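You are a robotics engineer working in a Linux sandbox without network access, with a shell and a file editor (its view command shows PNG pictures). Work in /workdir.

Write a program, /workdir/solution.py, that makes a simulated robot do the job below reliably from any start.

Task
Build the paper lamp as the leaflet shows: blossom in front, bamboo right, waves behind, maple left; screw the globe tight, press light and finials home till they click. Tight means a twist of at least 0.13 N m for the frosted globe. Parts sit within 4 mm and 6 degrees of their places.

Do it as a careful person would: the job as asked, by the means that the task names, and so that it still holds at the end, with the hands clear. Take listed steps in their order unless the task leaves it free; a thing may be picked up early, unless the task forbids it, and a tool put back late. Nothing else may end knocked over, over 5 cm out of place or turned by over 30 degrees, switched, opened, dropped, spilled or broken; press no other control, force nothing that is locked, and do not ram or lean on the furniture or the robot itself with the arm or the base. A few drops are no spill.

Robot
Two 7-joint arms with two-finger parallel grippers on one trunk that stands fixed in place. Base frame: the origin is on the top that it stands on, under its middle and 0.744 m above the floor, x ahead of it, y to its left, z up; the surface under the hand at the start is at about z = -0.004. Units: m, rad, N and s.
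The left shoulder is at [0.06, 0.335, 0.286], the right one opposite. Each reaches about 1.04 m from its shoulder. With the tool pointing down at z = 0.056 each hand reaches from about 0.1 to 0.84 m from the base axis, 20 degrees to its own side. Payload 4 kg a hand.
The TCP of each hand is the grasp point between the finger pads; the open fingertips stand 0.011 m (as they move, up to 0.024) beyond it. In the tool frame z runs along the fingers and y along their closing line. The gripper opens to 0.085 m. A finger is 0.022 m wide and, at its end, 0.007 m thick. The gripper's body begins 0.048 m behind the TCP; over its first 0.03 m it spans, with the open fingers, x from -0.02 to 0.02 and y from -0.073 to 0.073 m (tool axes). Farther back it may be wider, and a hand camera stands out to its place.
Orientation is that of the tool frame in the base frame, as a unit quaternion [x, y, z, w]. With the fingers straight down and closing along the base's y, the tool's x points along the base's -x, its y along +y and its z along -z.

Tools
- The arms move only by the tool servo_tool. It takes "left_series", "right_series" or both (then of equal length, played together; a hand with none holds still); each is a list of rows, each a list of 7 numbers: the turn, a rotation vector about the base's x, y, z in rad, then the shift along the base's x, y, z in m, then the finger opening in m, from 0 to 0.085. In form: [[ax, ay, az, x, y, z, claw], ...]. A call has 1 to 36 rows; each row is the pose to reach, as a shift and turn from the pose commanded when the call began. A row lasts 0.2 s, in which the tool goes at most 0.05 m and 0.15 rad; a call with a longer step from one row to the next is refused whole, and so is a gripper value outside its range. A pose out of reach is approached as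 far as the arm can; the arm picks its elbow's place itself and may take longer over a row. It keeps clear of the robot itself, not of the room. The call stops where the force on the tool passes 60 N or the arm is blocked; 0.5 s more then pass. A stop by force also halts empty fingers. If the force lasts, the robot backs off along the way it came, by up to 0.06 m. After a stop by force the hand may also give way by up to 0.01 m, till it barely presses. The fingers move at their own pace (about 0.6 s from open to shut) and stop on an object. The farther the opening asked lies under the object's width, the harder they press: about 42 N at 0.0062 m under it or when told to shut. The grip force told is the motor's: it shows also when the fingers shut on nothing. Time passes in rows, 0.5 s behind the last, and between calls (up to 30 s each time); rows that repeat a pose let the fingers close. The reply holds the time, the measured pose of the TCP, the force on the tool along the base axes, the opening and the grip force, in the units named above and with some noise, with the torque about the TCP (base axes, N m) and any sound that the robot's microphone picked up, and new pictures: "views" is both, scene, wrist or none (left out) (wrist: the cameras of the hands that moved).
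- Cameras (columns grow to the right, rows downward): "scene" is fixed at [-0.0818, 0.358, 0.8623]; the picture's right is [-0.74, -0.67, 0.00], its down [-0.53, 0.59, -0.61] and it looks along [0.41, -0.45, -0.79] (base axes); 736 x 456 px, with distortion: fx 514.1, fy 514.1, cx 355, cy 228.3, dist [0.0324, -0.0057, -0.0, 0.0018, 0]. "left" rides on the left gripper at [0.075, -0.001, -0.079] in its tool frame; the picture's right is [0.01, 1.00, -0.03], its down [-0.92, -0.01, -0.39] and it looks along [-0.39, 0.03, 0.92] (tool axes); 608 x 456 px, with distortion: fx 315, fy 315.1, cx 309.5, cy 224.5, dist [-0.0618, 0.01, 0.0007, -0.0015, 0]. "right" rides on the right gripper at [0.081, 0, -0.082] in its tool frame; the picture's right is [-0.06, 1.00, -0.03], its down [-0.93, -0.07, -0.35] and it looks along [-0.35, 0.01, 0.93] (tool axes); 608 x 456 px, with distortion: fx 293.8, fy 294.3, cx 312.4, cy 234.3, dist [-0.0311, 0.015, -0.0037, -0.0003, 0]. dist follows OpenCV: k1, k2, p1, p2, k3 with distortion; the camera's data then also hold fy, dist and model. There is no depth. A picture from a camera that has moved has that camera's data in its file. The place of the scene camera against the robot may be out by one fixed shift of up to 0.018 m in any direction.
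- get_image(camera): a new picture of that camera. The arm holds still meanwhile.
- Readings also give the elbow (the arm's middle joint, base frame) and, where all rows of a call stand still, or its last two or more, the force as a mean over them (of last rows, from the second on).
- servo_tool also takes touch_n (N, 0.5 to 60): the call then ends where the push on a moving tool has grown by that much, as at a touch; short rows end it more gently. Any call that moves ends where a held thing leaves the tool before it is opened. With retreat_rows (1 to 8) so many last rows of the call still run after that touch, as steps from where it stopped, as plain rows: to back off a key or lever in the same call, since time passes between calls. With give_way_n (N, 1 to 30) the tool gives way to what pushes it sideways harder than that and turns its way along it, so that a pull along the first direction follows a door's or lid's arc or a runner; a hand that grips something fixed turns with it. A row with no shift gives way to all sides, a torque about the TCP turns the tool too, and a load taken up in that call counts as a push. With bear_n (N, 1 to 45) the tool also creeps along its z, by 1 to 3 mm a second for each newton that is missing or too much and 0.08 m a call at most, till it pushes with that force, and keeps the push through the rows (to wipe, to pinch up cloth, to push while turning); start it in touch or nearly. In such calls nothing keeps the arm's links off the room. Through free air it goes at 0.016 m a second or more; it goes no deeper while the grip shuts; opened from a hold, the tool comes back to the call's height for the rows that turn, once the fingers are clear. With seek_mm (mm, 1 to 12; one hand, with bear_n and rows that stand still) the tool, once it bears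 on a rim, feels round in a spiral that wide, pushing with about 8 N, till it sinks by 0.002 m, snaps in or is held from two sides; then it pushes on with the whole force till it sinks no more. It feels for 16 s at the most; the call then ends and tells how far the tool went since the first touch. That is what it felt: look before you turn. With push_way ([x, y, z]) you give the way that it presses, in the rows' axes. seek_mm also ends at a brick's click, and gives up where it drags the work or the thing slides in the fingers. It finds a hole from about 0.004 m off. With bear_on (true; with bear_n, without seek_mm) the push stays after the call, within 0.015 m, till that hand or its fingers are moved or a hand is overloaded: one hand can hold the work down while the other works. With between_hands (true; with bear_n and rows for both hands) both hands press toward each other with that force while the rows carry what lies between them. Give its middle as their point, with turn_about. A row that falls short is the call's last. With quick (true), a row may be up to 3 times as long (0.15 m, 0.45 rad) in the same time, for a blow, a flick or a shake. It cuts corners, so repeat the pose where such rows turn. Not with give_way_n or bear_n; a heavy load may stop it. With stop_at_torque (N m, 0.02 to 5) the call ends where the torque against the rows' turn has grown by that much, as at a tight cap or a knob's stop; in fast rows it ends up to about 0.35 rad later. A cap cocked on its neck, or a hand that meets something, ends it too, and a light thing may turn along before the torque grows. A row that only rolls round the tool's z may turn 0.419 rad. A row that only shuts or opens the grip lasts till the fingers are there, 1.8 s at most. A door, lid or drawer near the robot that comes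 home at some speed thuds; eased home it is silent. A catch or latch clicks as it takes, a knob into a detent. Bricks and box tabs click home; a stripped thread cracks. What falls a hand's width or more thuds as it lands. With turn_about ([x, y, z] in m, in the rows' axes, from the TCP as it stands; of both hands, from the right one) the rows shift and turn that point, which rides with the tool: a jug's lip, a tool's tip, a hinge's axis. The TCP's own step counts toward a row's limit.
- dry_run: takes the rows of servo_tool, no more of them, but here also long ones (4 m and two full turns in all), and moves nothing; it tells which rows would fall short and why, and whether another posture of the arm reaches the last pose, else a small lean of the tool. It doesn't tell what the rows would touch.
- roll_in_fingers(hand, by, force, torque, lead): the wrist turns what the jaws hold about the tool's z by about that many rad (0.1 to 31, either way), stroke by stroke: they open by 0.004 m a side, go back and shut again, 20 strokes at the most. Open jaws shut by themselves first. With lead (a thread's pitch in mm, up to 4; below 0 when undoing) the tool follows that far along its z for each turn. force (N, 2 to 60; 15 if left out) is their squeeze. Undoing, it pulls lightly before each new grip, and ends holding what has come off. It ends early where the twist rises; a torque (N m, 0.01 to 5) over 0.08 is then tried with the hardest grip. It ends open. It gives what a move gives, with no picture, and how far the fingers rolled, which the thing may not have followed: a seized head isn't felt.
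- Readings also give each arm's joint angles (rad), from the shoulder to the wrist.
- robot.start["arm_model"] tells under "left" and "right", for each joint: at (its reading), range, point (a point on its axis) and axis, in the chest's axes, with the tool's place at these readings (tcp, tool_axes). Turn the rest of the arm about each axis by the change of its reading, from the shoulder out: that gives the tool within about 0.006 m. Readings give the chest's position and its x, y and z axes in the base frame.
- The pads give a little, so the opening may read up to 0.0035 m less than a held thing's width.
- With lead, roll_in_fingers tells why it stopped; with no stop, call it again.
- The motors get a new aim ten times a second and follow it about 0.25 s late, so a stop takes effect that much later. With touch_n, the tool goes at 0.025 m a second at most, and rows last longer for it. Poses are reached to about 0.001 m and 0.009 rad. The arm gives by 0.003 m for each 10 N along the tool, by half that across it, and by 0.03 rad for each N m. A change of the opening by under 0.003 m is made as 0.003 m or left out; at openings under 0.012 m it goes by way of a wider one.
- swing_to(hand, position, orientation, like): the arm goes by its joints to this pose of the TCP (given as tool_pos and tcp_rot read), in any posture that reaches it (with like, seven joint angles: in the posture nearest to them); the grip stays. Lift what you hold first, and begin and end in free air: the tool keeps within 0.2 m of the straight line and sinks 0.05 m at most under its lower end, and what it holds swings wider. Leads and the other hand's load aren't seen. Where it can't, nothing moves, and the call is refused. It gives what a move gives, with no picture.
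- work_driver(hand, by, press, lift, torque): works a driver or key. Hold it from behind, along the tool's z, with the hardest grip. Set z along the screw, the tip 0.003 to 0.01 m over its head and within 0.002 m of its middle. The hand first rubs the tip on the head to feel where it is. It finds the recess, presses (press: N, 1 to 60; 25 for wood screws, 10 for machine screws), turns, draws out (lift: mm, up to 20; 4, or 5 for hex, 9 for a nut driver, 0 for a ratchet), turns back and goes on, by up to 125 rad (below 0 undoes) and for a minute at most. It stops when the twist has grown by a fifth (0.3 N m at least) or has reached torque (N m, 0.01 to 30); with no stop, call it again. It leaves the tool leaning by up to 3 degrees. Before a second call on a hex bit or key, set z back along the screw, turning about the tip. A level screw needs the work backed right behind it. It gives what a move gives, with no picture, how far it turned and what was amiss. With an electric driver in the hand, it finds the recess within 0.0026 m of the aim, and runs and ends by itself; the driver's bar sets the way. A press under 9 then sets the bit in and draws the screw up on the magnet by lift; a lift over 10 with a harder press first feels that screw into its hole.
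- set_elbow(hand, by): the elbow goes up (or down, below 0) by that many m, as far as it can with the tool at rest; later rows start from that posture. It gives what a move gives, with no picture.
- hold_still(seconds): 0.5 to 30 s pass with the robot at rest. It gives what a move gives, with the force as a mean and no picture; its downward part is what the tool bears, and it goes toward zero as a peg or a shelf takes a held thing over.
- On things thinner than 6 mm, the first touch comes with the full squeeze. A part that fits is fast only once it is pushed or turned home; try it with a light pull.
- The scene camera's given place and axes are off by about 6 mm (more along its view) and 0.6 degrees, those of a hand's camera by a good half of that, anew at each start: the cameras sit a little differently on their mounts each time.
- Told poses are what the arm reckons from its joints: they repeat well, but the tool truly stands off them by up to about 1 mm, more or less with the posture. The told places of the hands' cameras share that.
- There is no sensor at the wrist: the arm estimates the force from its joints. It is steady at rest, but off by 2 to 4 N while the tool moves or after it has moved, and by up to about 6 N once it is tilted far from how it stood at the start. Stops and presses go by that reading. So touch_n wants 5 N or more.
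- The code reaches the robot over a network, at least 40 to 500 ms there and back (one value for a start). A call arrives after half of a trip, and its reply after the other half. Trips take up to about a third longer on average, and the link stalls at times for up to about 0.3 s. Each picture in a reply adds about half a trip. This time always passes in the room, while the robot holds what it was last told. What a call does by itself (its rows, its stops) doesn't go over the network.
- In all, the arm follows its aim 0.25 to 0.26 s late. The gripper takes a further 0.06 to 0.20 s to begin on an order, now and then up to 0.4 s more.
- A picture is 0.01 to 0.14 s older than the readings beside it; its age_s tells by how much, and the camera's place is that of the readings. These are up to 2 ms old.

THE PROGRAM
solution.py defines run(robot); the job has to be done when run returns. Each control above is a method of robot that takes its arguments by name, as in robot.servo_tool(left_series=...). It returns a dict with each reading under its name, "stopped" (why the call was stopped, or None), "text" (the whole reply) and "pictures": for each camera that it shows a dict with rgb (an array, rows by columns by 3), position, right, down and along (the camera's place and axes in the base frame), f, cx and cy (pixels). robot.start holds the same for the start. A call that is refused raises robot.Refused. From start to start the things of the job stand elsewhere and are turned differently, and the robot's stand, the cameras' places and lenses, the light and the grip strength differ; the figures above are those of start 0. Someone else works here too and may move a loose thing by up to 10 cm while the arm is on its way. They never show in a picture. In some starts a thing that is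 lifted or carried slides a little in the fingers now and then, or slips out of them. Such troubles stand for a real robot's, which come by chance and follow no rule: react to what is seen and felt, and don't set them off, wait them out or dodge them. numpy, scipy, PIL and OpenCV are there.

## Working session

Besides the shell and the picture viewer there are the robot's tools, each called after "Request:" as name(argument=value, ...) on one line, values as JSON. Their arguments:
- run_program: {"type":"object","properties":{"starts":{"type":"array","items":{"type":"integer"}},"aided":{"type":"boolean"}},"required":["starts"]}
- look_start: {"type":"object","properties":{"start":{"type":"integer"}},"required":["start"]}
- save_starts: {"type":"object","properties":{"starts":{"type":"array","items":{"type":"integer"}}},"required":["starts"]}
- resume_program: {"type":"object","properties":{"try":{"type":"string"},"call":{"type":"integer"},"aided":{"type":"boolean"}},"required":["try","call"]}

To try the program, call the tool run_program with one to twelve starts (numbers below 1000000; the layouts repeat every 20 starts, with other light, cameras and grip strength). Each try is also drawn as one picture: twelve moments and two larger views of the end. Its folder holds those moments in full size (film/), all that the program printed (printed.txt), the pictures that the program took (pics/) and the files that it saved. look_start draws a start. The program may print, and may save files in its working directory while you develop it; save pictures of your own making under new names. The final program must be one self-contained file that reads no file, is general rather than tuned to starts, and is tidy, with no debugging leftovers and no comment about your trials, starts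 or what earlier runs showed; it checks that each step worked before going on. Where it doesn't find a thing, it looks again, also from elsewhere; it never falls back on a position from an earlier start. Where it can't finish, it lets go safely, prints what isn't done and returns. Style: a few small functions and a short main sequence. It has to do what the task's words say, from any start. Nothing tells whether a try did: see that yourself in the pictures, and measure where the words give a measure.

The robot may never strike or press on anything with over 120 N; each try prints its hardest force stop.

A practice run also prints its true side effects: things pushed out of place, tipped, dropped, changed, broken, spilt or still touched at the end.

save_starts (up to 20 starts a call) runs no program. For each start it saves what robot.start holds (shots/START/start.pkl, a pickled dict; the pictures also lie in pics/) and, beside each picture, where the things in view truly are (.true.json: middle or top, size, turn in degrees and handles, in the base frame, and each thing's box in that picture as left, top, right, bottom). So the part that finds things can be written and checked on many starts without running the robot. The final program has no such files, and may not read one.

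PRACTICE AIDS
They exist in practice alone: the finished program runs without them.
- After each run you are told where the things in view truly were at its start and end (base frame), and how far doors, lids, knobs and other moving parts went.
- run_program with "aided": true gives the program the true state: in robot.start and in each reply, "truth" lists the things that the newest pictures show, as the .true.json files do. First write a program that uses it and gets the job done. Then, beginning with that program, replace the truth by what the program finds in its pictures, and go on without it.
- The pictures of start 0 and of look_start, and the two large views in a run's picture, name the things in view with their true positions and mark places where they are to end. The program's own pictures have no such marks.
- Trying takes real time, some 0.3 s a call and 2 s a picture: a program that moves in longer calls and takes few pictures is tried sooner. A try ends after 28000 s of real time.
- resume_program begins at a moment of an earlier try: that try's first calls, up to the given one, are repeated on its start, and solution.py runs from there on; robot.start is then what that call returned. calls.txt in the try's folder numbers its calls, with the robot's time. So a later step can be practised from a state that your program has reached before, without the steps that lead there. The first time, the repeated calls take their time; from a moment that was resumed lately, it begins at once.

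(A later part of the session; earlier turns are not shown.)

```bash
cd /workdir && ls runs/012_start0 | head -30 && cat runs/012_start0/log.txt | head -120
```

```text
calls.txt
film
film.png
log.txt
pics
printed.txt
solution.py
v1.pkl
v10.pkl
v11.pkl
v12.pkl
v13.pkl
v14.pkl
v15.pkl
v16.pkl
v17.pkl
v18.pkl
v19.pkl
v2.pkl
v20.pkl
v21.pkl
v22.pkl
v23.pkl
v24.pkl
v25.pkl
v26.pkl
v27.pkl
v28.pkl
v29.pkl
v3.pkl
7 #0 swing [-0.3 0.4 -0.9 1.1 0.3 1.8 2.7] [0.9 0.1 0.0 1.2 -0.0 1.8 2.5]
25 #5 base right 0.892 [0.282 -0.054 -0.003] 0.989 0.938
27 #5 swing [1.8 -0.0 0.6 1.9 0.0 1.3 -2.6] [0.1 -0.1 0.0 1.9 -0.0 1.4 -2.0]
42 #8 notice panel [0.413 -0.235 0.052] True 0.529 err[-0.694 -0.609 0.238] tilt2
42 #8 notice panel [0.439 -0.355 0.052] True 0.579 err[0.536 0.248 0.259]
42 #8 notice panel [0.522 -0.339 0.052] True 0.653 err[0.540 0.209 0.211]
42 #8 notice panel [0.496 -0.218 0.052] True 0.638 err[-0.670 -0.337 -0.119] tilt2
42 #8 notice slat [0.293 -0.258 0.018] True 0.647 err[-0.9 -0.8 -0.3]
42 #8 notice slat [0.316 -0.378 0.018] True 0.569 err[-0.596 -0.376 -0.327]
42 #8 notice slat [0.347 -0.247 0.018] True 0.671 err[-0.157 -0.219 -0.354]
42 #8 notice slat [0.358 -0.386 0.018] True 0.618 err[-0.316 -0.006 -0.339]
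56 #9 swing [0.2 0.2 -1.0 1.2 0.2 1.8 2.2] [1.2 0.6 0.0 1.0 -0.0 1.5 2.3]
69 #12 swing [1.3 0.1 0.5 1.8 -0.0 1.3 -0.5] [1.0 0.6 0.0 1.0 -0.0 1.5 -2.2]
76 #13 base left 0.893 [0.282 -0.053 -0.004] 0.989 0.954
88 #16 notice post [0.417 0.131 0.086] True 0.478 err[-0.6 0.2 -0.9]
88 #16 notice post [0.405 0.183 0.086] True 0.431 err[-0.7 0.4 -0.9]
88 #16 notice post [0.322 0.102 0.086] True 0.421 err[-0.1 0.1 -0.9]
88 #16 notice post [0.333 0.167 0.086] True 0.409 err[-0.8 -0.2 -0.9]
88 #16 notice frame [0.346 0.271 0.025] True 0.387 err[-0.9 0.0 -0.4]
88 #16 notice globe [0.253 0.272 0.027] True 0.407 err[-0.8 0.4 -0.8]
88 #16 notice light [0.264 0.221 0.029] True 0.453 err[-0.665 0.024 -0.514]
88 #16 notice finial [0.165 0.158 0.017] True 0.508 -
88 #16 notice finial [0.213 0.121 0.013] True 0.544 -
88 #16 notice finial [0.177 0.212 0.014] True 0.567 -
88 #16 notice finial [0.264 0.109 0.013] True 0.572 -
88 #16 STEP ('light', 0)
88 #16 PLAN light [0.264 0.221 0.029] 2.437 left [-0.1 0.0 -1.0] 0.000 -> [0.282 -0.053 0.010]
103 #17   others pos1.1 pos1.3 pos1.2 fra1.1 glo1.6 lig0.8 fin1.0 fin1.0 fin0.9 fin1.0
103 #17 refit light 0.358 [0.092 0.059 -0.018] 0.308 [0.140 0.016 -0.317] True err[-0.573 0.083 -0.532]
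107 #18 refit light 0.327 [0.145 -0.156 -0.048] 0.295 [0.150 -0.274 -0.297] True err[-0.429 -0.073 -0.580]
116 #19   load 0.092 [-0.405 0.686 0.432] [-0.6 14.3 -0.3] err[0.8 -1.0 -1.1]
119 #20   base 0.679 [-0.422 0.266 0.289] err[-0.8 -0.1 0.3]
119 #20   load 0.310 [-0.3 -0.4 1.0] [0.0 6.0 -0.1] err[-2.1 -1.0 -2.5] tilt1
122 #21   base 0.635 [0.572 -0.261 -0.256] err[-0.220 -0.341 0.068]
122 #21   load 0.328 [-0.1 0.0 0.9] [0.1 29.7 -0.4] err[-2.5 -1.0 -3.0] tilt1
123 #21   miss [-0.125 0.130 0.468] [-3.8 2.0 3.5]
124 #21   miss [0.008 0.652 0.360] [8.3 1.3 3.9]
125 #21   miss [0.279 -0.644 -0.531] [-5.5 1.8 -4.6]
127 #21   sink 0 [-0.6 -0.4 13.7]
128 #21    > l [0.282 -0.053 0.064] F [-0.9 -2.3 -3.0] stopped in row 5 (left hand): the force on the tool changed by as much as was asked; the commanded pose now lies on the row's line, as far along as the tool got
130 #21    > l [0.282 -0.053 0.055] F [-7.5 2.9 21.2] heard: snap
130 #21   press 25 [-1.0 -0.6 -2.9]
135 #22 BUILT light 0.599 [1.1 0.4 -1.6] err[-1.2 -0.3 -0.7] tilt2 cpu 15.548
135 #22 STEP ('globe', 0)
135 #22 PLAN globe [0.253 0.272 0.027] 2.753 right [0.0 0.0 -1.0] 0.000 -> [0.282 -0.053 0.056]
142 #22 swing [-0.1 -0.0 0.7 1.5 0.0 1.7 2.5] [1.3 0.9 0.0 0.6 -0.0 1.7 -2.0]
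157 #23   others fra1.0 glo1.0 fin0.9 fin0.8 fin0.7 fin0.8
157 #23 refit globe 0.418 [0.4 -0.8 -0.0] 0.297 [0.377 -0.670 -0.416] True err[-0.3 -0.4 -0.8]
161 #24 refit globe 0.356 [-0.172 0.273 0.056] 0.175 [-10.1 -1.1 -9.6] False err[-0.5 -0.1 -0.8]
170 #25   load 0.388 [0.7 0.0 -0.7] [0.2 -1.4 -0.0] err[-0.395 -0.459 0.140]
172 #26   base 0.646 [0.424 -0.505 0.616] err[0.204 0.154 0.684]
172 #26   load 0.247 [0.398 -0.007 -0.531] [0.3 13.2 0.1] err[0.2 -0.2 1.4]
174 #27   base 0.638 [0.158 -0.090 0.045] err[0.4 0.1 0.7]
174 #27   load 0.189 [1.8 -0.4 -0.1] [0.8 37.4 0.0] err[0.4 0.5 0.9] tilt1
174 #27   light 0.628 [0.561 0.154 -0.590]
176 #27   miss [0.602 0.273 0.118] [-1.4 1.2 2.4]
177 #27   miss [-1.3 0.3 0.0] [-1.4 1.2 2.4]
178 #27   miss [0.202 0.273 -0.082] [-1.4 1.2 2.4]
179 #27    > r [0.282 -0.054 0.103] F [1.3 0.2 0.5] stopped in row 4 (right hand): the force on the tool changed by as much as was asked; the commanded pose now lies on the row's line, as far along as the tool got
179 #27   globe [0.4 0.3 12.2]
202 #27    > r [0.282 -0.054 0.100] F [0.0 0.7 -0.3] fingers rolled: 3.316|strokes: 2|stopped: the grip shut on nothing
202 #27 MISHAP the globe slipped out of the fingers
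202 #27 STEP ('globe', 0)
241 #35 swing [0.6 -0.1 0.4 1.7 0.0 1.6 -2.4] [-0.8 0.0 0.0 1.5 -0.0 1.7 2.5]
271 #39 notice globe [0.284 0.467 0.018] False 0.339 err[40.8 549.6 -23.8] tilt92
271 #39 MISHAP the globe was not found
271 #39 STEP ('globe', 0)
271 #39 PLAN globe [0.284 0.467 0.018] 31.313 right [0.5 0.0 -0.9] 0.000 -> [0.442 -0.070 0.003]
275 #39 swing [1.5 -0.1 0.9 1.6 0.1 1.6 -2.4] [-0.8 0.0 0.0 1.5 -0.0 1.7 2.5]
292 #39 swing [-0.4 0.0 0.4 1.5 -0.0 1.7 2.5] [1.1 0.5 0.0 1.8 -2.2 0.3 2.4]
301 #40   others glo0.9
301 #40 refit globe 0.296 [-0.6 -2.0 -0.0] 0.275 [0.2 -4.0 -0.0] False err[40.2 547.6 -23.8] tilt92
306 #41 refit globe 0.188 [0.621 -0.341 0.005] 0.208 [0.6 -1.2 -0.0] False err[40.8 547.2 -23.8] tilt92
314 #41 MISHAP the fingers missed the globe
```

```bash
cd /workdir/dev && wc -l *.py && cat a_arm.py b_vis.py
```

```text
    86 a_arm.py
   268 b_vis.py
   182 c_parts.py
    12 crop.py
   146 d_arm.py
    17 e1.py
    17 e2.py
    28 e3.py
    54 e4.py
    23 e5.py
    29 e6.py
   268 e_bench.py
   280 f_steps.py
    51 geo.py
    37 geo2.py
    50 h.py
    17 mont.py
   191 old_arm_e5.py
   168 old_lib.py
    14 side.py
    20 t_find.py
    31 t_plan.py
     8 t_show.py
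    43 x_dbg.py
    44 xlib.py
  2084 total
"""Builds the paper lamp as its leaflet shows, with the hand cameras as the only eyes."""
import collections
import copy
import functools
import itertools

import cv2
import numpy as np
from scipy.spatial import ConvexHull
from scipy.spatial.transform import Rotation

X, Y, UP = np.eye(3)
OPEN = 0.085


class Mishap(Exception):
    """A step did not go as planned."""


# ---------------------------------------------------------------- geometry

def vec(*v):
    return np.array(v, float)


def length(v):
    return np.linalg.norm(v, axis=-1)


def unit(v):
    return v / (length(v)[..., None] + 1e-12)


def turn(v):
    return Rotation.from_rotvec(v).as_matrix()


def rotvec(R):
    return cv2.Rodrigues(R)[0].ravel()


def wrap(a, period=2 * np.pi):
    return (a + period / 2) % period - period / 2


def arc(a, b):
    """Rotation vector of the shortest turn from direction a to direction b."""
    c = np.cross(a, b)
    return unit(c) * np.arctan2(length(c), a @ b)


class Pose:
    def __init__(self, p=(0, 0, 0), R=np.eye(3)):
        self.p, self.R = np.array(p, float), R

    def __matmul__(self, other):
        return Pose(self(other.p), self.R @ other.R)

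    def __call__(self, points):
        return np.asarray(points) @ self.R.T + self.p

    def __add__(self, shift):
        return Pose(self.p + shift, self.R)

    @property
    def inv(self):
        return Pose(-self.p @ self.R, self.R.T)

    def nudged(self, twist):
        return self @ Pose(twist[:3], turn(twist[3:6]))


def down(yaw=0.0, lean=(0, 0, 0)):
    """Tool axes with the fingers down, turned by yaw and then leant."""
    return turn(lean) @ turn(UP * yaw) @ np.diag([-1.0, 1.0, -1.0])


def yaw_and_lean(R):
    lean = arc(-UP, R[:, 2])
    y = turn(-lean) @ R[:, 1]
    return np.arctan2(-y[0], y[1]), lean


def fingertip(opening):
    """How far the fingertips stand beyond the TCP."""
    return np.sqrt(0.0572**2 - (opening / 2 - 0.0053)**2) - 0.0326


# ---------------------------------------------------------------- shapes

def block(size, z, x=0.0, y=0.0):
    """Corners of a box that stands at height z, in mm."""
    return [(x + a * size[0] / 2, y + b * size[1] / 2, z + c * size[2]) for a in (-1, 1) for b in (-1, 1) for c in (0, 1)]


def circle(r, z, x=0.0, y=0.0, n=20):
    a = (np.arange(n) + 0.5) * 2 * np.pi / n
    r = r / np.cos(np.pi / n) ** (1 if n == 4 else 0.5)
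    return [(x + r * np.cos(t), y + r * np.sin(t), z) for t in a]


def turned(*profile):
    return [c for r, z in profile for c in circle(r, z)]


class Shape:
    """A part as convex solids and the rims of its holes, with points along all their edges."""

    def __init__(self, scale, solids, rims=(), least=1):
        self.scale, self.planes, self.corners, rows = scale, [], [], []

        def edge(a, b, n1, n2, rim):
            n = max(least, round(length(b - a) / 0.003))
            rows.extend(np.r_[a + (b - a) * f, unit(b - a), n1, n2, rim] for f in (np.arange(n) + 0.5) / n)

        for corners in solids:
            hull = ConvexHull(np.array(corners) * scale / 1000)
            self.corners.append(hull.points)
            self.planes.append(np.unique(hull.equations.round(7), axis=0))
            for i, neighbours in enumerate(hull.neighbors):
                for k, j in enumerate(neighbours):
                    n1, n2 = hull.equations[[i, j], :3]
                    if i < j and n1 @ n2 < 0.9999:
                        edge(*hull.points[np.delete(hull.simplices[i], k)], n1, n2, 0)
        for rim in rims:
            rim = np.array(rim) * scale / 1000
            for a, b in zip(rim, np.roll(rim, -1, 0)):
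                edge(a, b, UP, np.cross(UP, unit(b - a)), 1)
        rows = np.array(rows)
        self.points, self.along, self.n1, self.n2 = np.split(rows[:, :12], 4, axis=1)
        self.rim = rows[:, 12] > 0
        self.size = np.ptp(np.concatenate(self.corners), axis=0)

    def first_hit(self, eye, rays):
        """How far each ray from the eye goes before it meets the shape."""
        first = np.full(len(rays), np.inf)
        for planes in self.planes:
            slope = rays @ planes[:, :3].T
            t = -(planes[:, :3] @ eye + planes[:, 3]) / np.where(np.abs(slope) < 1e-9, 1e-9, slope)
            enter, leave = np.where(slope < -1e-9, t, 0).max(1), np.where(slope >= -1e-9, t, np.inf).min(1)
            first = np.where(enter < leave, np.minimum(first, enter), first)
        return first

    def gap(self, points):
        """About how far the points lie outside the shape."""
        return np.min([(points @ planes[:, :3].T + planes[:, 3]).max(-1) for planes in self.planes], 0)

    def outline(self, eye):
        """The edge points that show as an outline from the eye, their outward ways, and which lie outermost."""
        ray = unit(self.points - eye)
        f1, f2 = (self.n1 * ray).sum(1), (self.n2 * ray).sum(1)
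        keep = np.where(self.rim, f1 < 0, f1 * f2 < 0)
        points, ray, rim = self.points[keep], ray[keep], self.rim[keep]
        out = np.cross(ray, self.along[keep])
        slant = length(out)
        out = unit(out) * np.sign((out * (self.n2[keep] + self.n1[keep] * ~rim[:, None])).sum(1))[:, None]
        beside = points + np.where(rim[:, None], UP, out) * 0.0006 - eye
        behind = self.first_hit(eye, unit(beside)) - length(beside)
        keep = (behind > np.where(rim, 0, 0.004)) & (slant > 0.2)
        return points[keep], out[keep], (np.isinf(behind) | rim)[keep]


CORNERS = [(1, -1), (1, 1), (-1, -1), (-1, 1)]


def base_shape(scale):
    holes = [circle(9.5, 30, 50 * a, 50 * b, n=4) for a, b in CORNERS] + [circle(18.55, 30, n=36)]
    shape = Shape(scale, [block((137.8, 137.8, 30), 0)], holes + [circle(68.9, 30, n=4)[::-1]])
    shape.n2[~shape.rim] = shape.n1[~shape.rim]
    return shape


# ---------------------------------------------------------------- seeing

def sample(image, uv):
    uv = uv.astype(np.float32)
    return cv2.remap(image, uv[..., 0], uv[..., 1], cv2.INTER_LINEAR, borderMode=cv2.BORDER_REPLICATE)


def hue(colour):
    return np.log(colour[..., :2] / colour[..., 1:])


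# Ranges of log red/green and log green/blue against the base's wood, and of log brightness against the picture.
STUFFS = {
    "wood": [(-0.15, 0.7), (-0.6, 1.2), (-9, -0.4)],
    "brass": [(-0.2, 0.9), (0.8, 9), (-9, 9)],
    "white": [(-1.6, -0.4), (-1.2, 0.4), (0.7, 9)],
    "pale": [(-1.2, -0.1), (-0.9, 0.9), (-0.3, 9)],
    "red": [(0.55, 9), (-0.7, 9), (-9, 9)],
}
# Stuffs that outshine the tray: in which channel, within how many pixels, and by how much (log).
BRIGHTER = {"white": (2, 75, 1.0), "pale": (1, 15, 0.3)}


class View:
    """A picture of a hand camera, in linear light."""

    def __init__(self, arm, picture):
        self.arm, self.tool, self.width, self.lens = arm, arm.tool, arm.width, picture
        self.load = [Part(arm.load.kind, arm.tool @ arm.load.pose)] if arm.load else []
        self.image = cv2.GaussianBlur((picture["rgb"] / np.float32(255)) ** 2.2, (0, 0), 0.7) + 0.001
        self.level = np.median(self.image[:300:4, ::4, 1])
        self.clear = np.pad(np.ones(np.subtract(self.image.shape[:2], 8), np.float32), 4)
        tip, gap = fingertip(self.width), self.width / 2
        levels = [(0.0125, gap - 0.001, gap + 0.012, tip + 0.001), (0.0125, gap - 0.001, gap + 0.018, tip - 0.034),
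                  (0.021, gap, gap + 0.034, tip - 0.04), (0.021, 0.008, 0.075, -0.06), (0.03, -0.01, 0.075, -0.061),
                  (0.05, -0.01, 0.075, -0.07)]
        for side, pair in itertools.product((-1, 1), zip(levels, levels[1:])):
            corners = [(a * x, side * y, z) for x, *ys, z in pair for y in ys for a in (-1, 1)]
            self.paint(self.clear, self.tool(corners), 0)

    @property
    def camera(self):
        return self.tool @ self.arm.mount

    def from_tool(self):
        """The same picture with the tool's frame as the world."""
        view = copy.copy(self)
        view.tool, view.load = Pose(), []
        return view

    def project(self, points):
        local = self.camera.inv(points)
        x, y = np.moveaxis(local[..., :2] / np.maximum(local[..., 2:], 0.005), -1, 0)
        k1, k2, p1, p2, k3 = self.lens["dist"]
        r = np.minimum(x * x + y * y, 2.5)
        gain = 1 + r * (k1 + r * (k2 + r * k3)) + 2 * (p1 * y + p2 * x)
        return np.stack([self.lens["f"] * (x * gain + p2 * r) + self.lens["cx"] - 0.5,
                         self.lens["fy"] * (y * gain + p1 * r) + self.lens["cy"] - 0.5], -1)

    def paint(self, image, corners, value):
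        cv2.fillConvexPoly(image, cv2.convexHull((self.project(corners) * 8).astype(np.int32)), value, shift=3)

    def across(self, points, out, steps):
        """Pixel size at each point, and the picture places along its outward way."""
        pixel = self.camera.inv(points)[:, 2] / self.lens["f"]
        return pixel, self.project(points[:, None] + (out * pixel[:, None])[:, None] * steps[:, None])

    def edges(self, points, out, reach, stuff=None):
        """How many pixels outward of each point its edge lies, how plain that edge is, and the pixel's size."""
        steps = np.arange(-reach - 3, reach + 3.1, 0.5)
        pixel, uv = self.across(points, out, steps)
        colour = sample(self.image, uv)
        slope = length(colour[:, 6:-4] - colour[:, 4:-6])
        left, peak, right = slope[:, :-2], slope[:, 1:-1], slope[:, 2:]
        plain = length(np.sqrt(colour[:, 9:-3]) - np.sqrt(colour[:, 3:-9]))
        plain = plain / (plain + 0.05) * ((peak >= left) & (peak > right))
        if stuff:
            like = self.likeness(colour, stuff)
            plain = plain * (0.2 + 0.8 * like[:, 2:-10] * (1 - 0.5 * like[:, 10:-2]))
        best = np.arange(len(points)), np.argmax(plain * np.exp(-0.5 * (steps[6:-6] / reach)**2), 1)
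        fine = (left - right)[best] / np.minimum((left - 2 * peak + right)[best], -1e-9)
        return steps[6:-6][best[1]] + 0.25 * np.clip(fine, -1, 1), plain[best], pixel

    def likeness(self, colour, stuff):
        """How much colours look like a stuff, from 0 to 1."""
        red, green, blue = np.moveaxis(np.log(colour), -1, 0)
        tones, like = (red - green - self.arm.wood[0], green - blue - self.arm.wood[1], green - np.log(self.level)), 1
        for tone, (low, high), soft in zip(tones, STUFFS[stuff], (0.3, 0.5, 0.7)):
            like = like * np.clip(np.minimum(tone - low, high - tone) / soft + 0.5, 0, 1)
        return like

    def colours(self, points):
        return sample(self.image, self.project(points)[None])[0]

    def shows(self, points, others=()):
        seen = sample(self.clear, self.project(points)[None])[0] > 0.99
        for other in (*self.load, *others):
            seen &= ~other.hides(self.camera.p, points)
        return seen


def twist_rows(pose, points, out):
    """How a small shift and turn of a pose move its points along their outward ways."""
    out = out @ pose.R
    return np.hstack([out, np.cross(pose.inv(points), out)])


def robust_step(rows, misses, weights, spread, sofar, reach):
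    """Least squares that discounts outliers; spread is how far each unknown may stray in all."""
    rows, step = rows * spread, np.zeros(len(spread))
    for _ in range(6):
        w = weights / (1 + ((misses - rows @ step) / (reach / 3))**2)
        step = np.linalg.solve((rows.T * w) @ rows + np.eye(len(step)), (rows.T * w) @ misses - sofar / (spread + 1e-12))
    return step * spread


def pad_edges(view):
    """Points on the sharp edges of the open finger pads, and the ways across them."""
    tip, gap, rows = fingertip(view.width), view.width / 2, []
    for side, f in itertools.product((-1, 1), np.linspace(0, 1, 8)):
        z = tip - 0.01 - 0.022 * f
        rows += [(0.014 * f - 0.007, side * gap, tip, *X), (-0.011, side * gap, z, *UP),
                 (0.011, side * (gap + 0.00164), z, *UP), (0.011, side * (gap + 0.00665), z, *UP),
                 (0.011, side * (gap + 0.0026 + 0.003 * f), tip - 0.0374, *Y)]
    points, along = np.split(np.array(rows), 2, axis=1)
    return view.tool(points), unit(np.cross(points - view.arm.mount.p, along)) @ view.tool.R.T


def mount_from_pads(arm, views):
    """Shifts the camera's mount to where the pads' edges show best."""
    for step in (0.0012, 0.0004):
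        shifts = np.array(list(itertools.product(range(-8, 9), range(-8, 9), range(-12, 13, 2)))) * step
        shifts, score = shifts @ turn(arc(UP, -unit(arm.mount.p))).T, 0
        for view in views:
            points, out = pad_edges(view)
            points = points - (shifts @ view.tool.R.T)[:, None]
            a, b = (np.log(sample(view.image, view.project(points + out * d)).sum(-1) + 0.003) for d in (-0.0007, 0.0007))
            score = score + np.minimum(np.abs(a - b), 0.8).sum(1)
        arm.mount = arm.mount + shifts[np.argmax(score)]


def calibrate(arm, views, base, scale):
    """Fits the camera's mount, the lamp base's pose and the kit's scale to views of the base and the pads."""
    spread, sofar = np.r_[[0.005] * 3, [0.01] * 3, [0.02] * 3, 0, 0, 0.2, 0.1], np.zeros(13)
    for reach in (8, 8, 6, 4, 3, 2, 1.5, 1.5):
        shape, found = base_shape(scale), []
        for view in views:
            local, out, _ = shape.outline(base.inv(view.camera.p))
            seen = view.shows(base(local))
            points, out = base(local[seen]), out[seen] @ base.R.T
            growth = (out * (points - base(UP * 0.03 * scale))).sum(1)
            for points, out, own in ((points, out, np.c_[twist_rows(base, points, out), growth]), (*pad_edges(view), 0)):
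                miss, plain, pixel = view.edges(points, out, reach if np.ndim(own) else 2)
                rows = np.c_[-twist_rows(view.camera, points, out), own + np.zeros((len(out), 7))] / pixel[:, None]
                found.append((rows, miss, plain))
        rows, miss, plain = map(np.concatenate, zip(*found))
        step = robust_step(rows, miss, plain, spread, sofar, reach)
        sofar += step
        arm.mount, base = arm.mount.nudged(step), base.nudged(step[6:]) + -UP * 0.03 * scale * step[12]
        scale *= 1 + step[12]
    return base, scale, np.mean((np.abs(miss) < 0.7) & (plain > 0.2))


def ground(middle, half, cell, z):
    """A level grid of points."""
    x, y = (m + np.arange(-round(h / cell), round(h / cell) + 1) * cell for m, h in zip(middle, half))
    return np.stack(np.meshgrid(x, y, [z], indexing="ij"), -1)[:, :, 0]


def spot_base(view):
    """Match, rough pose and scale of the lamp base, from its five dark holes."""
    grid = ground((0.32, 0), (0.3, 0.45), 0.002, 0.026)
    image = np.log(sample(view.image[..., 0].copy(), view.project(grid)) + 0.01)
    image += np.random.default_rng(0).normal(0, 0.1, image.shape).astype(np.float32)
    found = []
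    for yaw, scale in itertools.product(np.arange(-0.78, 0.78, 0.08), (0.92, 1, 1.08)):
        x, y, _ = np.moveaxis(np.abs(ground((0, 0), (0.1, 0.1), 0.002, 0) @ turn(UP * yaw)) / scale, -1, 0)
        wood = (np.hypot(x, y) > 0.0185) & (np.maximum(abs(x - 0.05), abs(y - 0.05)) > 0.0095)
        match = cv2.matchTemplate(image, np.float32(wood), cv2.TM_CCOEFF_NORMED, mask=np.float32(np.maximum(x, y) < 0.064))
        _, best, _, (j, i) = cv2.minMaxLoc(match)
        found.append((best, Pose(grid[i + 50, j + 50] - UP * 0.03, turn(UP * yaw)), scale))
    return max(found, key=lambda f: f[0])
```

```bash
cd /workdir/dev && cat c_parts.py d_arm.py
```

```text
# ---------------------------------------------------------------- the parts

CELL = 0.002
LYING = turn(Y * np.pi / 2)


# Where each part is gripped (mm): its width there, the height on it, and how far the fingertips may reach past.
GRIPS = {"light": (35.2, 37, [10]), "globe": (33.3, 26, [10]), "post": (17.8, 130, [14, 1]), "slat": (4.5, 27, [7]),
         "panel": (4.5, 93, [10]), "frame": (13.8, 39, [10]), "finial": (19.8, 10, [7, 4.5, 1.5])}


class Kind:
    """A sort of part; period is the turn that leaves it as it was (0: any), cuts are its telling heights."""

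    def __init__(self, name, count, shape, stuff, period, cuts=(0.3, 0.5, 0.7)):
        self.name, self.count, self.shape, self.stuff, self.period, self.cuts = name, count, shape, stuff, period, cuts
        self.middle = UP * shape.size[2] / 2
        width, height, depths = GRIPS.get(name, (0, 0, []))
        self.width, self.grip, self.depths = width * shape.scale / 1000, UP * height * shape.scale / 1000, vec(*depths) / 1000

    def rests(self):
        """The ways it can rest on a floor, with its middle over the origin."""
        step = min(np.pi / 8, 0.007 / self.shape.size[0])
        poses = [Pose(R=turn(UP * yaw)) for yaw in np.arange(0, self.period + 0.01, step)]
        if not self.period:
            lying = Pose((-self.middle[2], 0, self.shape.size[0] / 2), LYING)
            poses += [Pose(R=turn(UP * yaw)) @ lying for yaw in np.arange(16) * np.pi / 8]
        return poses


class Part:
    def __init__(self, kind, pose, score=1.0):
        self.kind, self.shape, self.pose, self.score = kind, kind.shape, pose, score

    @property
    def middle(self):
        return self.pose(self.kind.middle)

    @property
    def upright(self):
        return self.pose.R[2, 2] > 0.9

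    def hides(self, eye, points):
        rays = unit(points - eye)
        if length(np.cross(rays, self.middle - eye)).min(initial=1) > length(self.shape.size) / 2:
            return np.zeros(len(points), bool)
        return self.shape.first_hit(self.pose.inv(eye), rays @ self.pose.R) < length(points - eye) - 0.001


def kit_kinds(scale):
    def board(height):
        return Shape(scale, [block((88.6, 4.4, height), 0)], least=4)

    plate = [block(size, 0, *np.multiply(at, side)) for side in (-1, 1)
             for size, at in (((128, 24, 8), (0, 52)), ((24, 128, 8), (52, 0)))]
    handle = [block((110, 14, 14), 32), block((10, 12, 24), 8, -45), block((10, 12, 24), 8, 45)]
    frame = Shape(scale, plate + handle, [circle(3.8, 8, 50 * a, 50 * b, n=12) for a, b in CORNERS])
    light = Shape(scale, [turned((17.2, 0), (18, 1.5), (18, 46)), turned((5, 46), (4.5, 57))])
    globe = Shape(scale, [turned((15, 0), (15, 14)), turned((15, 13.5), (16.8, 18), (16.8, 34), (11, 44), (2, 52))])
    post = Shape(scale, [block((18, 18, 152), 0), turned((3, 152), (3, 170.5), (2.2, 172))])
    kinds = [Kind("pin", 0, Shape(scale, [turned((3, 0), (3, 18.5), (2.2, 20))]), "brass", 0),
             Kind("base", 0, base_shape(scale), "wood", np.pi / 2, (0.95,)),
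             Kind("post", 4, post, "wood", np.pi / 2, (0.3, 0.6, 0.85)),
             Kind("panel", 4, board(101), "pale", np.pi, (0.99,)),
             Kind("frame", 1, frame, "wood", np.pi, (0.1, 0.85)),
             Kind("globe", 1, globe, "white", 0),
             Kind("light", 1, light, "white", 0, (0.5, 0.75, 0.8)),
             Kind("slat", 4, board(32), "red", np.pi, (0.6, 0.9)),
             Kind("finial", 4, Shape(scale, [turned((10, 0), (10, 14.5), (1, 23.5))]), "brass", 0)]
    return {kind.name: kind for kind in kinds}


def fit(part, views, spread, others=(), reaches=(6, 4, 2, 1.5), lowest=-1):
    """The part moved to where its outline lies on edges in the views; spread limits each shift and turn."""
    pivot, sofar = Pose(part.middle), np.zeros(7)
    hold = pivot.inv @ part.pose
    for reach in reaches:
        pose, found, count = pivot @ hold, [], 5
        for view in views:
            points, out, _ = part.shape.outline(pose.inv(view.camera.p))
            points, out = pose(points[points[:, 2] > lowest]), out[points[:, 2] > lowest] @ pose.R.T
            if not len(points):
                continue
            seen = view.shows(points, others)
            count += 0.7 * seen.sum() + 0.3 * view.shows(points).sum()
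            if seen.any():
                miss, plain, pixel = view.edges(points[seen], out[seen], reach, part.kind.name != "base" and part.kind.stuff)
                found.append((twist_rows(pivot, points[seen], out[seen]) / pixel[:, None], miss - sofar[6], plain))
        if not found:
            return Part(part.kind, part.pose, 0)
        rows, miss, plain = map(np.concatenate, zip(*found))
        rows = np.c_[rows, np.ones(len(rows))]
        step = robust_step(rows, miss, plain, np.r_[spread, 0.1], sofar, reach)
        pivot, sofar = pivot.nudged(step), sofar + step
    return Part(part.kind, pivot @ hold, np.sum(plain / (1 + (miss - rows @ step)**4)) / count)


def stuff_map(view, kind, others):
    """Where a picture shows the kind's stuff (as a log likelihood), and where it can tell."""
    like, clear = view.likeness(view.image, kind.stuff), view.clear.copy()
    if kind.stuff in BRIGHTER:
        channel, span, rise = BRIGHTER[kind.stuff]
        like *= np.minimum(cv2.morphologyEx(np.log(view.image[..., channel]), cv2.MORPH_TOPHAT, np.ones((span, span))) / rise, 1)
    for other in others:
        for corners in other.shape.corners:
            view.paint(clear, other.pose(corners), 0)
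    return np.dstack([clear * np.log(0.1 + 0.9 * like), clear])


def match_maps(kind, views, grid, others):
    """For each way of resting and each place on the floor, how well the kind's cross-sections match all views."""
    seen = [(view, stuff_map(view, kind, others)) for view in views]
    near = ground((0, 0), [length(kind.shape.size[:2 if kind.period else 3]) / 2 + 0.012] * 2, CELL, 0)
    layers, maps = {}, []
    for rest in kind.rests():
        maps.append(0)
        for z in np.round(2 * rest(kind.middle)[2] * vec(*kind.cuts), 4):
            if z not in layers:
                total = sum(sample(image, view.project(grid + UP * z)) for view, image in seen)
                layers[z] = np.exp((total[..., 0] - 0.7) / (total[..., 1] + 0.3))
            gap = kind.shape.gap(rest.inv(near + UP * z))
            inside, around = gap < 0.0005, (gap > 0.002) & (gap < 0.008)
            maps[-1] += cv2.filter2D(layers[z], -1, inside / inside.sum() - around / around.sum()) / len(kind.cuts)
    return np.array(maps)


def ink(panel, views, others):
    """How the hue of a panel's print differs from its paper, on average."""
    size, total, count = panel.shape.size, np.zeros(2), 20
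    points = panel.pose(ground((0, 0.55 * size[2]), size[[0, 2]] * 0.35, 0.003, 0).reshape(-1, 3)[:, [0, 2, 1]])
    for view in views:
        colours = view.colours(points)[view.shows(points, others)]
        if len(colours) > 50 and abs(unit(view.camera.p - panel.middle) @ panel.pose.R[:, 1]) > 0.15:
            tint = hue(colours) - np.median(hue(colours[np.argsort(-colours.sum(1))[:len(colours) // 5]]), 0)
            total, count = total + tint[length(tint) > 0.25].sum(0), count + len(tint)
    return total / count


def marked(part, views, others):
    """How well the marks show that tell a part from its look-alikes: a print, or brass on top or round about."""
    if part.kind.name == "panel":
        return min(1, 0.5 + 8 * length(ink(part, views, others)))
    points = part.pose(np.outer(np.linspace(0.88, 0.97, 4), part.shape.size * UP))
    if part.kind.name == "finial":
        points = part.middle + circle(0.017, 0)
    colours = np.concatenate([view.colours(points)[view.shows(points, others)] for view in views])
    brass = views[0].likeness(colours, "brass").sum() / (len(colours) + 1)
    weights = {"post": 0.5 + 0.7 * brass, "light": 0.7 + 0.5 * brass, "globe": 1 - brass, "finial": (1 - brass)**2}
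    return weights.get(part.kind.name, 1)


def settle(part, views, others):
    """Fits a part that rests on the top, perhaps with its foot in a holder."""
    name = part.kind.name
    height, tilt = 0.002 if name == "finial" else 0.0003, 0.005 if name in ("panel", "finial") else 0.001
    in_holder = part.upright and name in ("post", "slat", "panel")
    part = fit(part, views, (0.01, 0.01, height, tilt, tilt, 0.3), others, lowest=0.016 if in_holder else -1)
    part.score *= marked(part, views, others)
    return part


def find(kind, views, grid, others):
    """The likeliest part of a kind on the grid's floor, apart from the other parts."""
    maps, rests, found = match_maps(kind, views, grid, others), kind.rests(), []
    for _ in range(6):
        spot = grid[np.unravel_index(maps.argmax(), maps.shape)[1:]]
        away = length(grid - spot)
        match, spots = maps[:, away < 0.015], grid[away < 0.015]
        maps[:, away < (0.015 if kind.period else 0.6 * kind.shape.size[2])] = -1
        sighted = sorted(views, key=lambda v: length(v.camera.p - spot) - v.shows(spot + kind.middle[None], others)[0])[:5]
        ranks = np.argsort(-match.max(1))[:2]
        if not kind.period:
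            best = np.argmax(match[1:].max(1))
            ranks = [0, 1 + best, 1 + (best + 8) % 16]
        for r in ranks:
            found.append(settle(Part(kind, rests[r] + spots[match[r].argmax()]), sighted, others))
            found[-1].score *= np.clip(match.max() / (0.45 if kind.name == "slat" else 0.25), 0, 1)
        if max(p.score for p in found) > 0.45:
            break
    return max(found, key=lambda p: p.score)


# ---------------------------------------------------------------- the arms

def line(start, goal, step=0.04, long_way=False):
    """Poses along the straight way from start to goal."""
    (yaw0, lean0), (yaw1, lean1) = yaw_and_lean(start.R), yaw_and_lean(goal.R)
    spin = wrap(yaw1 - yaw0)
    spin -= long_way * np.copysign(2 * np.pi, spin)
    n = int(max(length(goal.p - start.p), (abs(spin) + length(lean1 - lean0)) * min(0.28, 30 * step)) / step) + 1
    return [Pose(start.p + (goal.p - start.p) * f, down(yaw0 + spin * f, lean0 + (lean1 - lean0) * f))
            for f in np.arange(1, n + 1) / n]


def at_least(pose, height):
    return pose + UP * max(0, height - pose.p[2])


class Arm:
    """One arm with its hand and camera; load is the part that it holds, posed in the tool's frame."""

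    def __init__(self, robot, side):
        self.robot, self.side, self.sign = robot, side, 1 if side == "left" else -1
        self.model = {key: np.array(value) for key, value in robot.start["arm_model"][side].items()}
        self.chest = np.array(robot.start["chest position"])
        self.shoulder = self.chest + self.model["point"][1]
        self.opening, self.load, self.wood = OPEN, None, None
        self.read(robot.start)
        picture = robot.start["pictures"][side]
        axes = Rotation.from_matrix(np.transpose([picture[axis] for axis in ("right", "down", "along")]))
        self.mount = self.tool.inv @ Pose(picture["position"], axes.as_matrix())

    def read(self, reply):
        position, turned_by, self.q, self.force, self.width = (
            np.array(reply[f"{self.side}_{key}"]) for key in ("tool_pos", "tcp_rot", "joint angles", "ft_force", "grip_width"))
        self.tool, self.reply = Pose(position, Rotation.from_quat(turned_by).as_matrix()), reply
        dbg_read(self)  #dbg
        if self.load and self.width < 0.5 * self.load.kind.width:
            name, self.load = self.load.kind.name, None
            raise Mishap(f"the {name} slipped out of the fingers")
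        return reply["stopped"]

    def call(self, control, **arguments):
        return self.read(getattr(self.robot, control)(hand=self.side, **arguments))

    def look(self):
        return View(self, self.robot.get_image(camera=self.side)["pictures"][self.side])

    def reckon(self, q):
        """The tool's pose at joint angles q, and how it changes with them."""
        m, R, t, points, axes = self.model, np.eye(3), self.chest, [], []
        for step, point, axis in zip(turn(m["axis"] * (q - m["at"])[:, None]), m["point"], m["axis"]):
            points.append(R @ point + t)
            axes.append(R @ axis)
            R = R @ step
            t = points[-1] - R @ point
        tool = Pose(R @ m["tcp"] + t, R @ m["tool_axes"].T)
        return tool, np.hstack([np.cross(axes, tool.p - points), axes]).T

    def nearer(self, q, goal, free=1):
        """Joint angles one least step nearer to the goal, and how far off it q is."""
        tool, J = self.reckon(q)
        miss, J = np.r_[goal.p - tool.p, rotvec(goal.R @ tool.R.T)], J * free
        step = J.T @ np.linalg.solve(J @ J.T + 1e-5 * np.eye(6), miss)
        return q + step * 0.4 / max(0.4, np.abs(step).max()), length(miss)

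    def allows(self, q, margin):
        return np.all((q > self.model["range"][:, 0] + margin) & (q < self.model["range"][:, 1] - margin))

    def posture(self, goal, margin=0.05):
        """Joint angles for a tool pose with the elbow up, or None where the arm can't take it."""
        m = self.model
        upper, fore, hand = length(np.diff([*m["point"][[1, 3, 5]], m["tcp"]], axis=0))
        to = goal(-UP * hand) - self.shoulder
        bend = np.arccos(np.clip((to @ to - upper**2 - fore**2) / (2 * upper * fore), -1, 1))
        if not 0.4 < bend < m["range"][3, 1]:
            return None
        lift = np.arccos(unit(to)[2]) - np.arctan2(fore * np.sin(bend), upper + fore * np.cos(bend))
        q = vec(np.arctan2(to[1], to[0]) * m["axis"][0, 2], lift, 0, bend, 0, np.pi - lift - bend, 0)
        q[6] = wrap(yaw_and_lean(goal.R)[0] - yaw_and_lean(self.reckon(q)[0].R)[0]) * np.sign(m["axis"][6, 2])
        for _ in range(14):
            q, miss = self.nearer(q, goal, vec(1, 1, 0, 1, 1, 1, 1))
            if miss < 1e-3:
                return wrap(q) if self.allows(wrap(q), margin) else None
        return None

    def can_follow(self, poses):
        """Whether the arm would stay within its range along these poses, and end with the elbow up."""
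        q = self.q
        for pose in poses:
            q, miss = self.nearer(self.nearer(q, pose)[0], pose)
            if miss > 0.03 or not self.allows(q, 0.03):
                return False
        return abs(q[2] * np.sin(q[1])) < 0.25

    def rows(self, rows, **options):
        series = [[*map(float, row), float(self.opening)] for row in rows]
        return self.read(self.robot.servo_tool(**{self.side + "_series": series}, **options))

    def play(self, poses, **options):
        """Goes through the poses; tells why it stopped short, if it did."""
        for i in range(0, len(poses), 36):
            stopped = self.rows([np.r_[rotvec(p.R @ self.tool.R.T), p.p - self.tool.p] for p in poses[i:i + 36]], **options)
            if stopped:
                return stopped
        return None

    def move(self, goal, step=0.04, **options):
        return self.play(line(self.tool, goal, step) + [goal], **options)

    def fingers(self, opening):
        self.opening = opening
        self.rows(np.zeros((2, 6)))

    def rise(self, height):
        if self.tool.p[2] < height - 0.003:
            self.move(at_least(self.tool, height))

    def travel(self, goal, height, opening=None):
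        """Up to a height, across while the fingers take their opening, and straight down to the goal."""
        self.rise(height)
        over, self.opening = at_least(goal, height), opening or self.opening
        ways = (line(self.tool, over, long_way=long_way) + line(over, goal) for long_way in (False, True))
        way = next(filter(self.can_follow, ways), None)
        if way is None:
            self.swing(over)
            way = line(self.tool, over) + line(over, goal)
        self.play(way + [goal])
        if length(self.tool.p - goal.p) > 0.008:
            raise Mishap(f"the {self.side} hand did not get where it should")

    def swing(self, goal):
        """By the joints to just over the goal, in the posture with the elbow up."""
        self.move(self.tool + UP * 0.05)
        for end in (goal + UP * 0.05, goal):
            q = self.posture(end)
            if q is not None:
                log("swing", self.q, q)  #dbg
                quaternion = Rotation.from_matrix(end.R).as_quat()
                return self.call("swing_to", position=end.p.tolist(), orientation=quaternion.tolist(), like=q.tolist())
        raise Mishap(f"a pose is out of the {self.side} arm's reach")

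    def over(self, point, bearing, height, offset=(0, 0)):
        """An upright tool pose with the point at an offset; at bearing 0 the camera is toward the shoulder."""
        x, y, _ = point - self.shoulder
        return Pose((*point[:2], height), down(np.arctan2(y, x) + self.sign * bearing)) @ Pose(-vec(*offset, 0))
```

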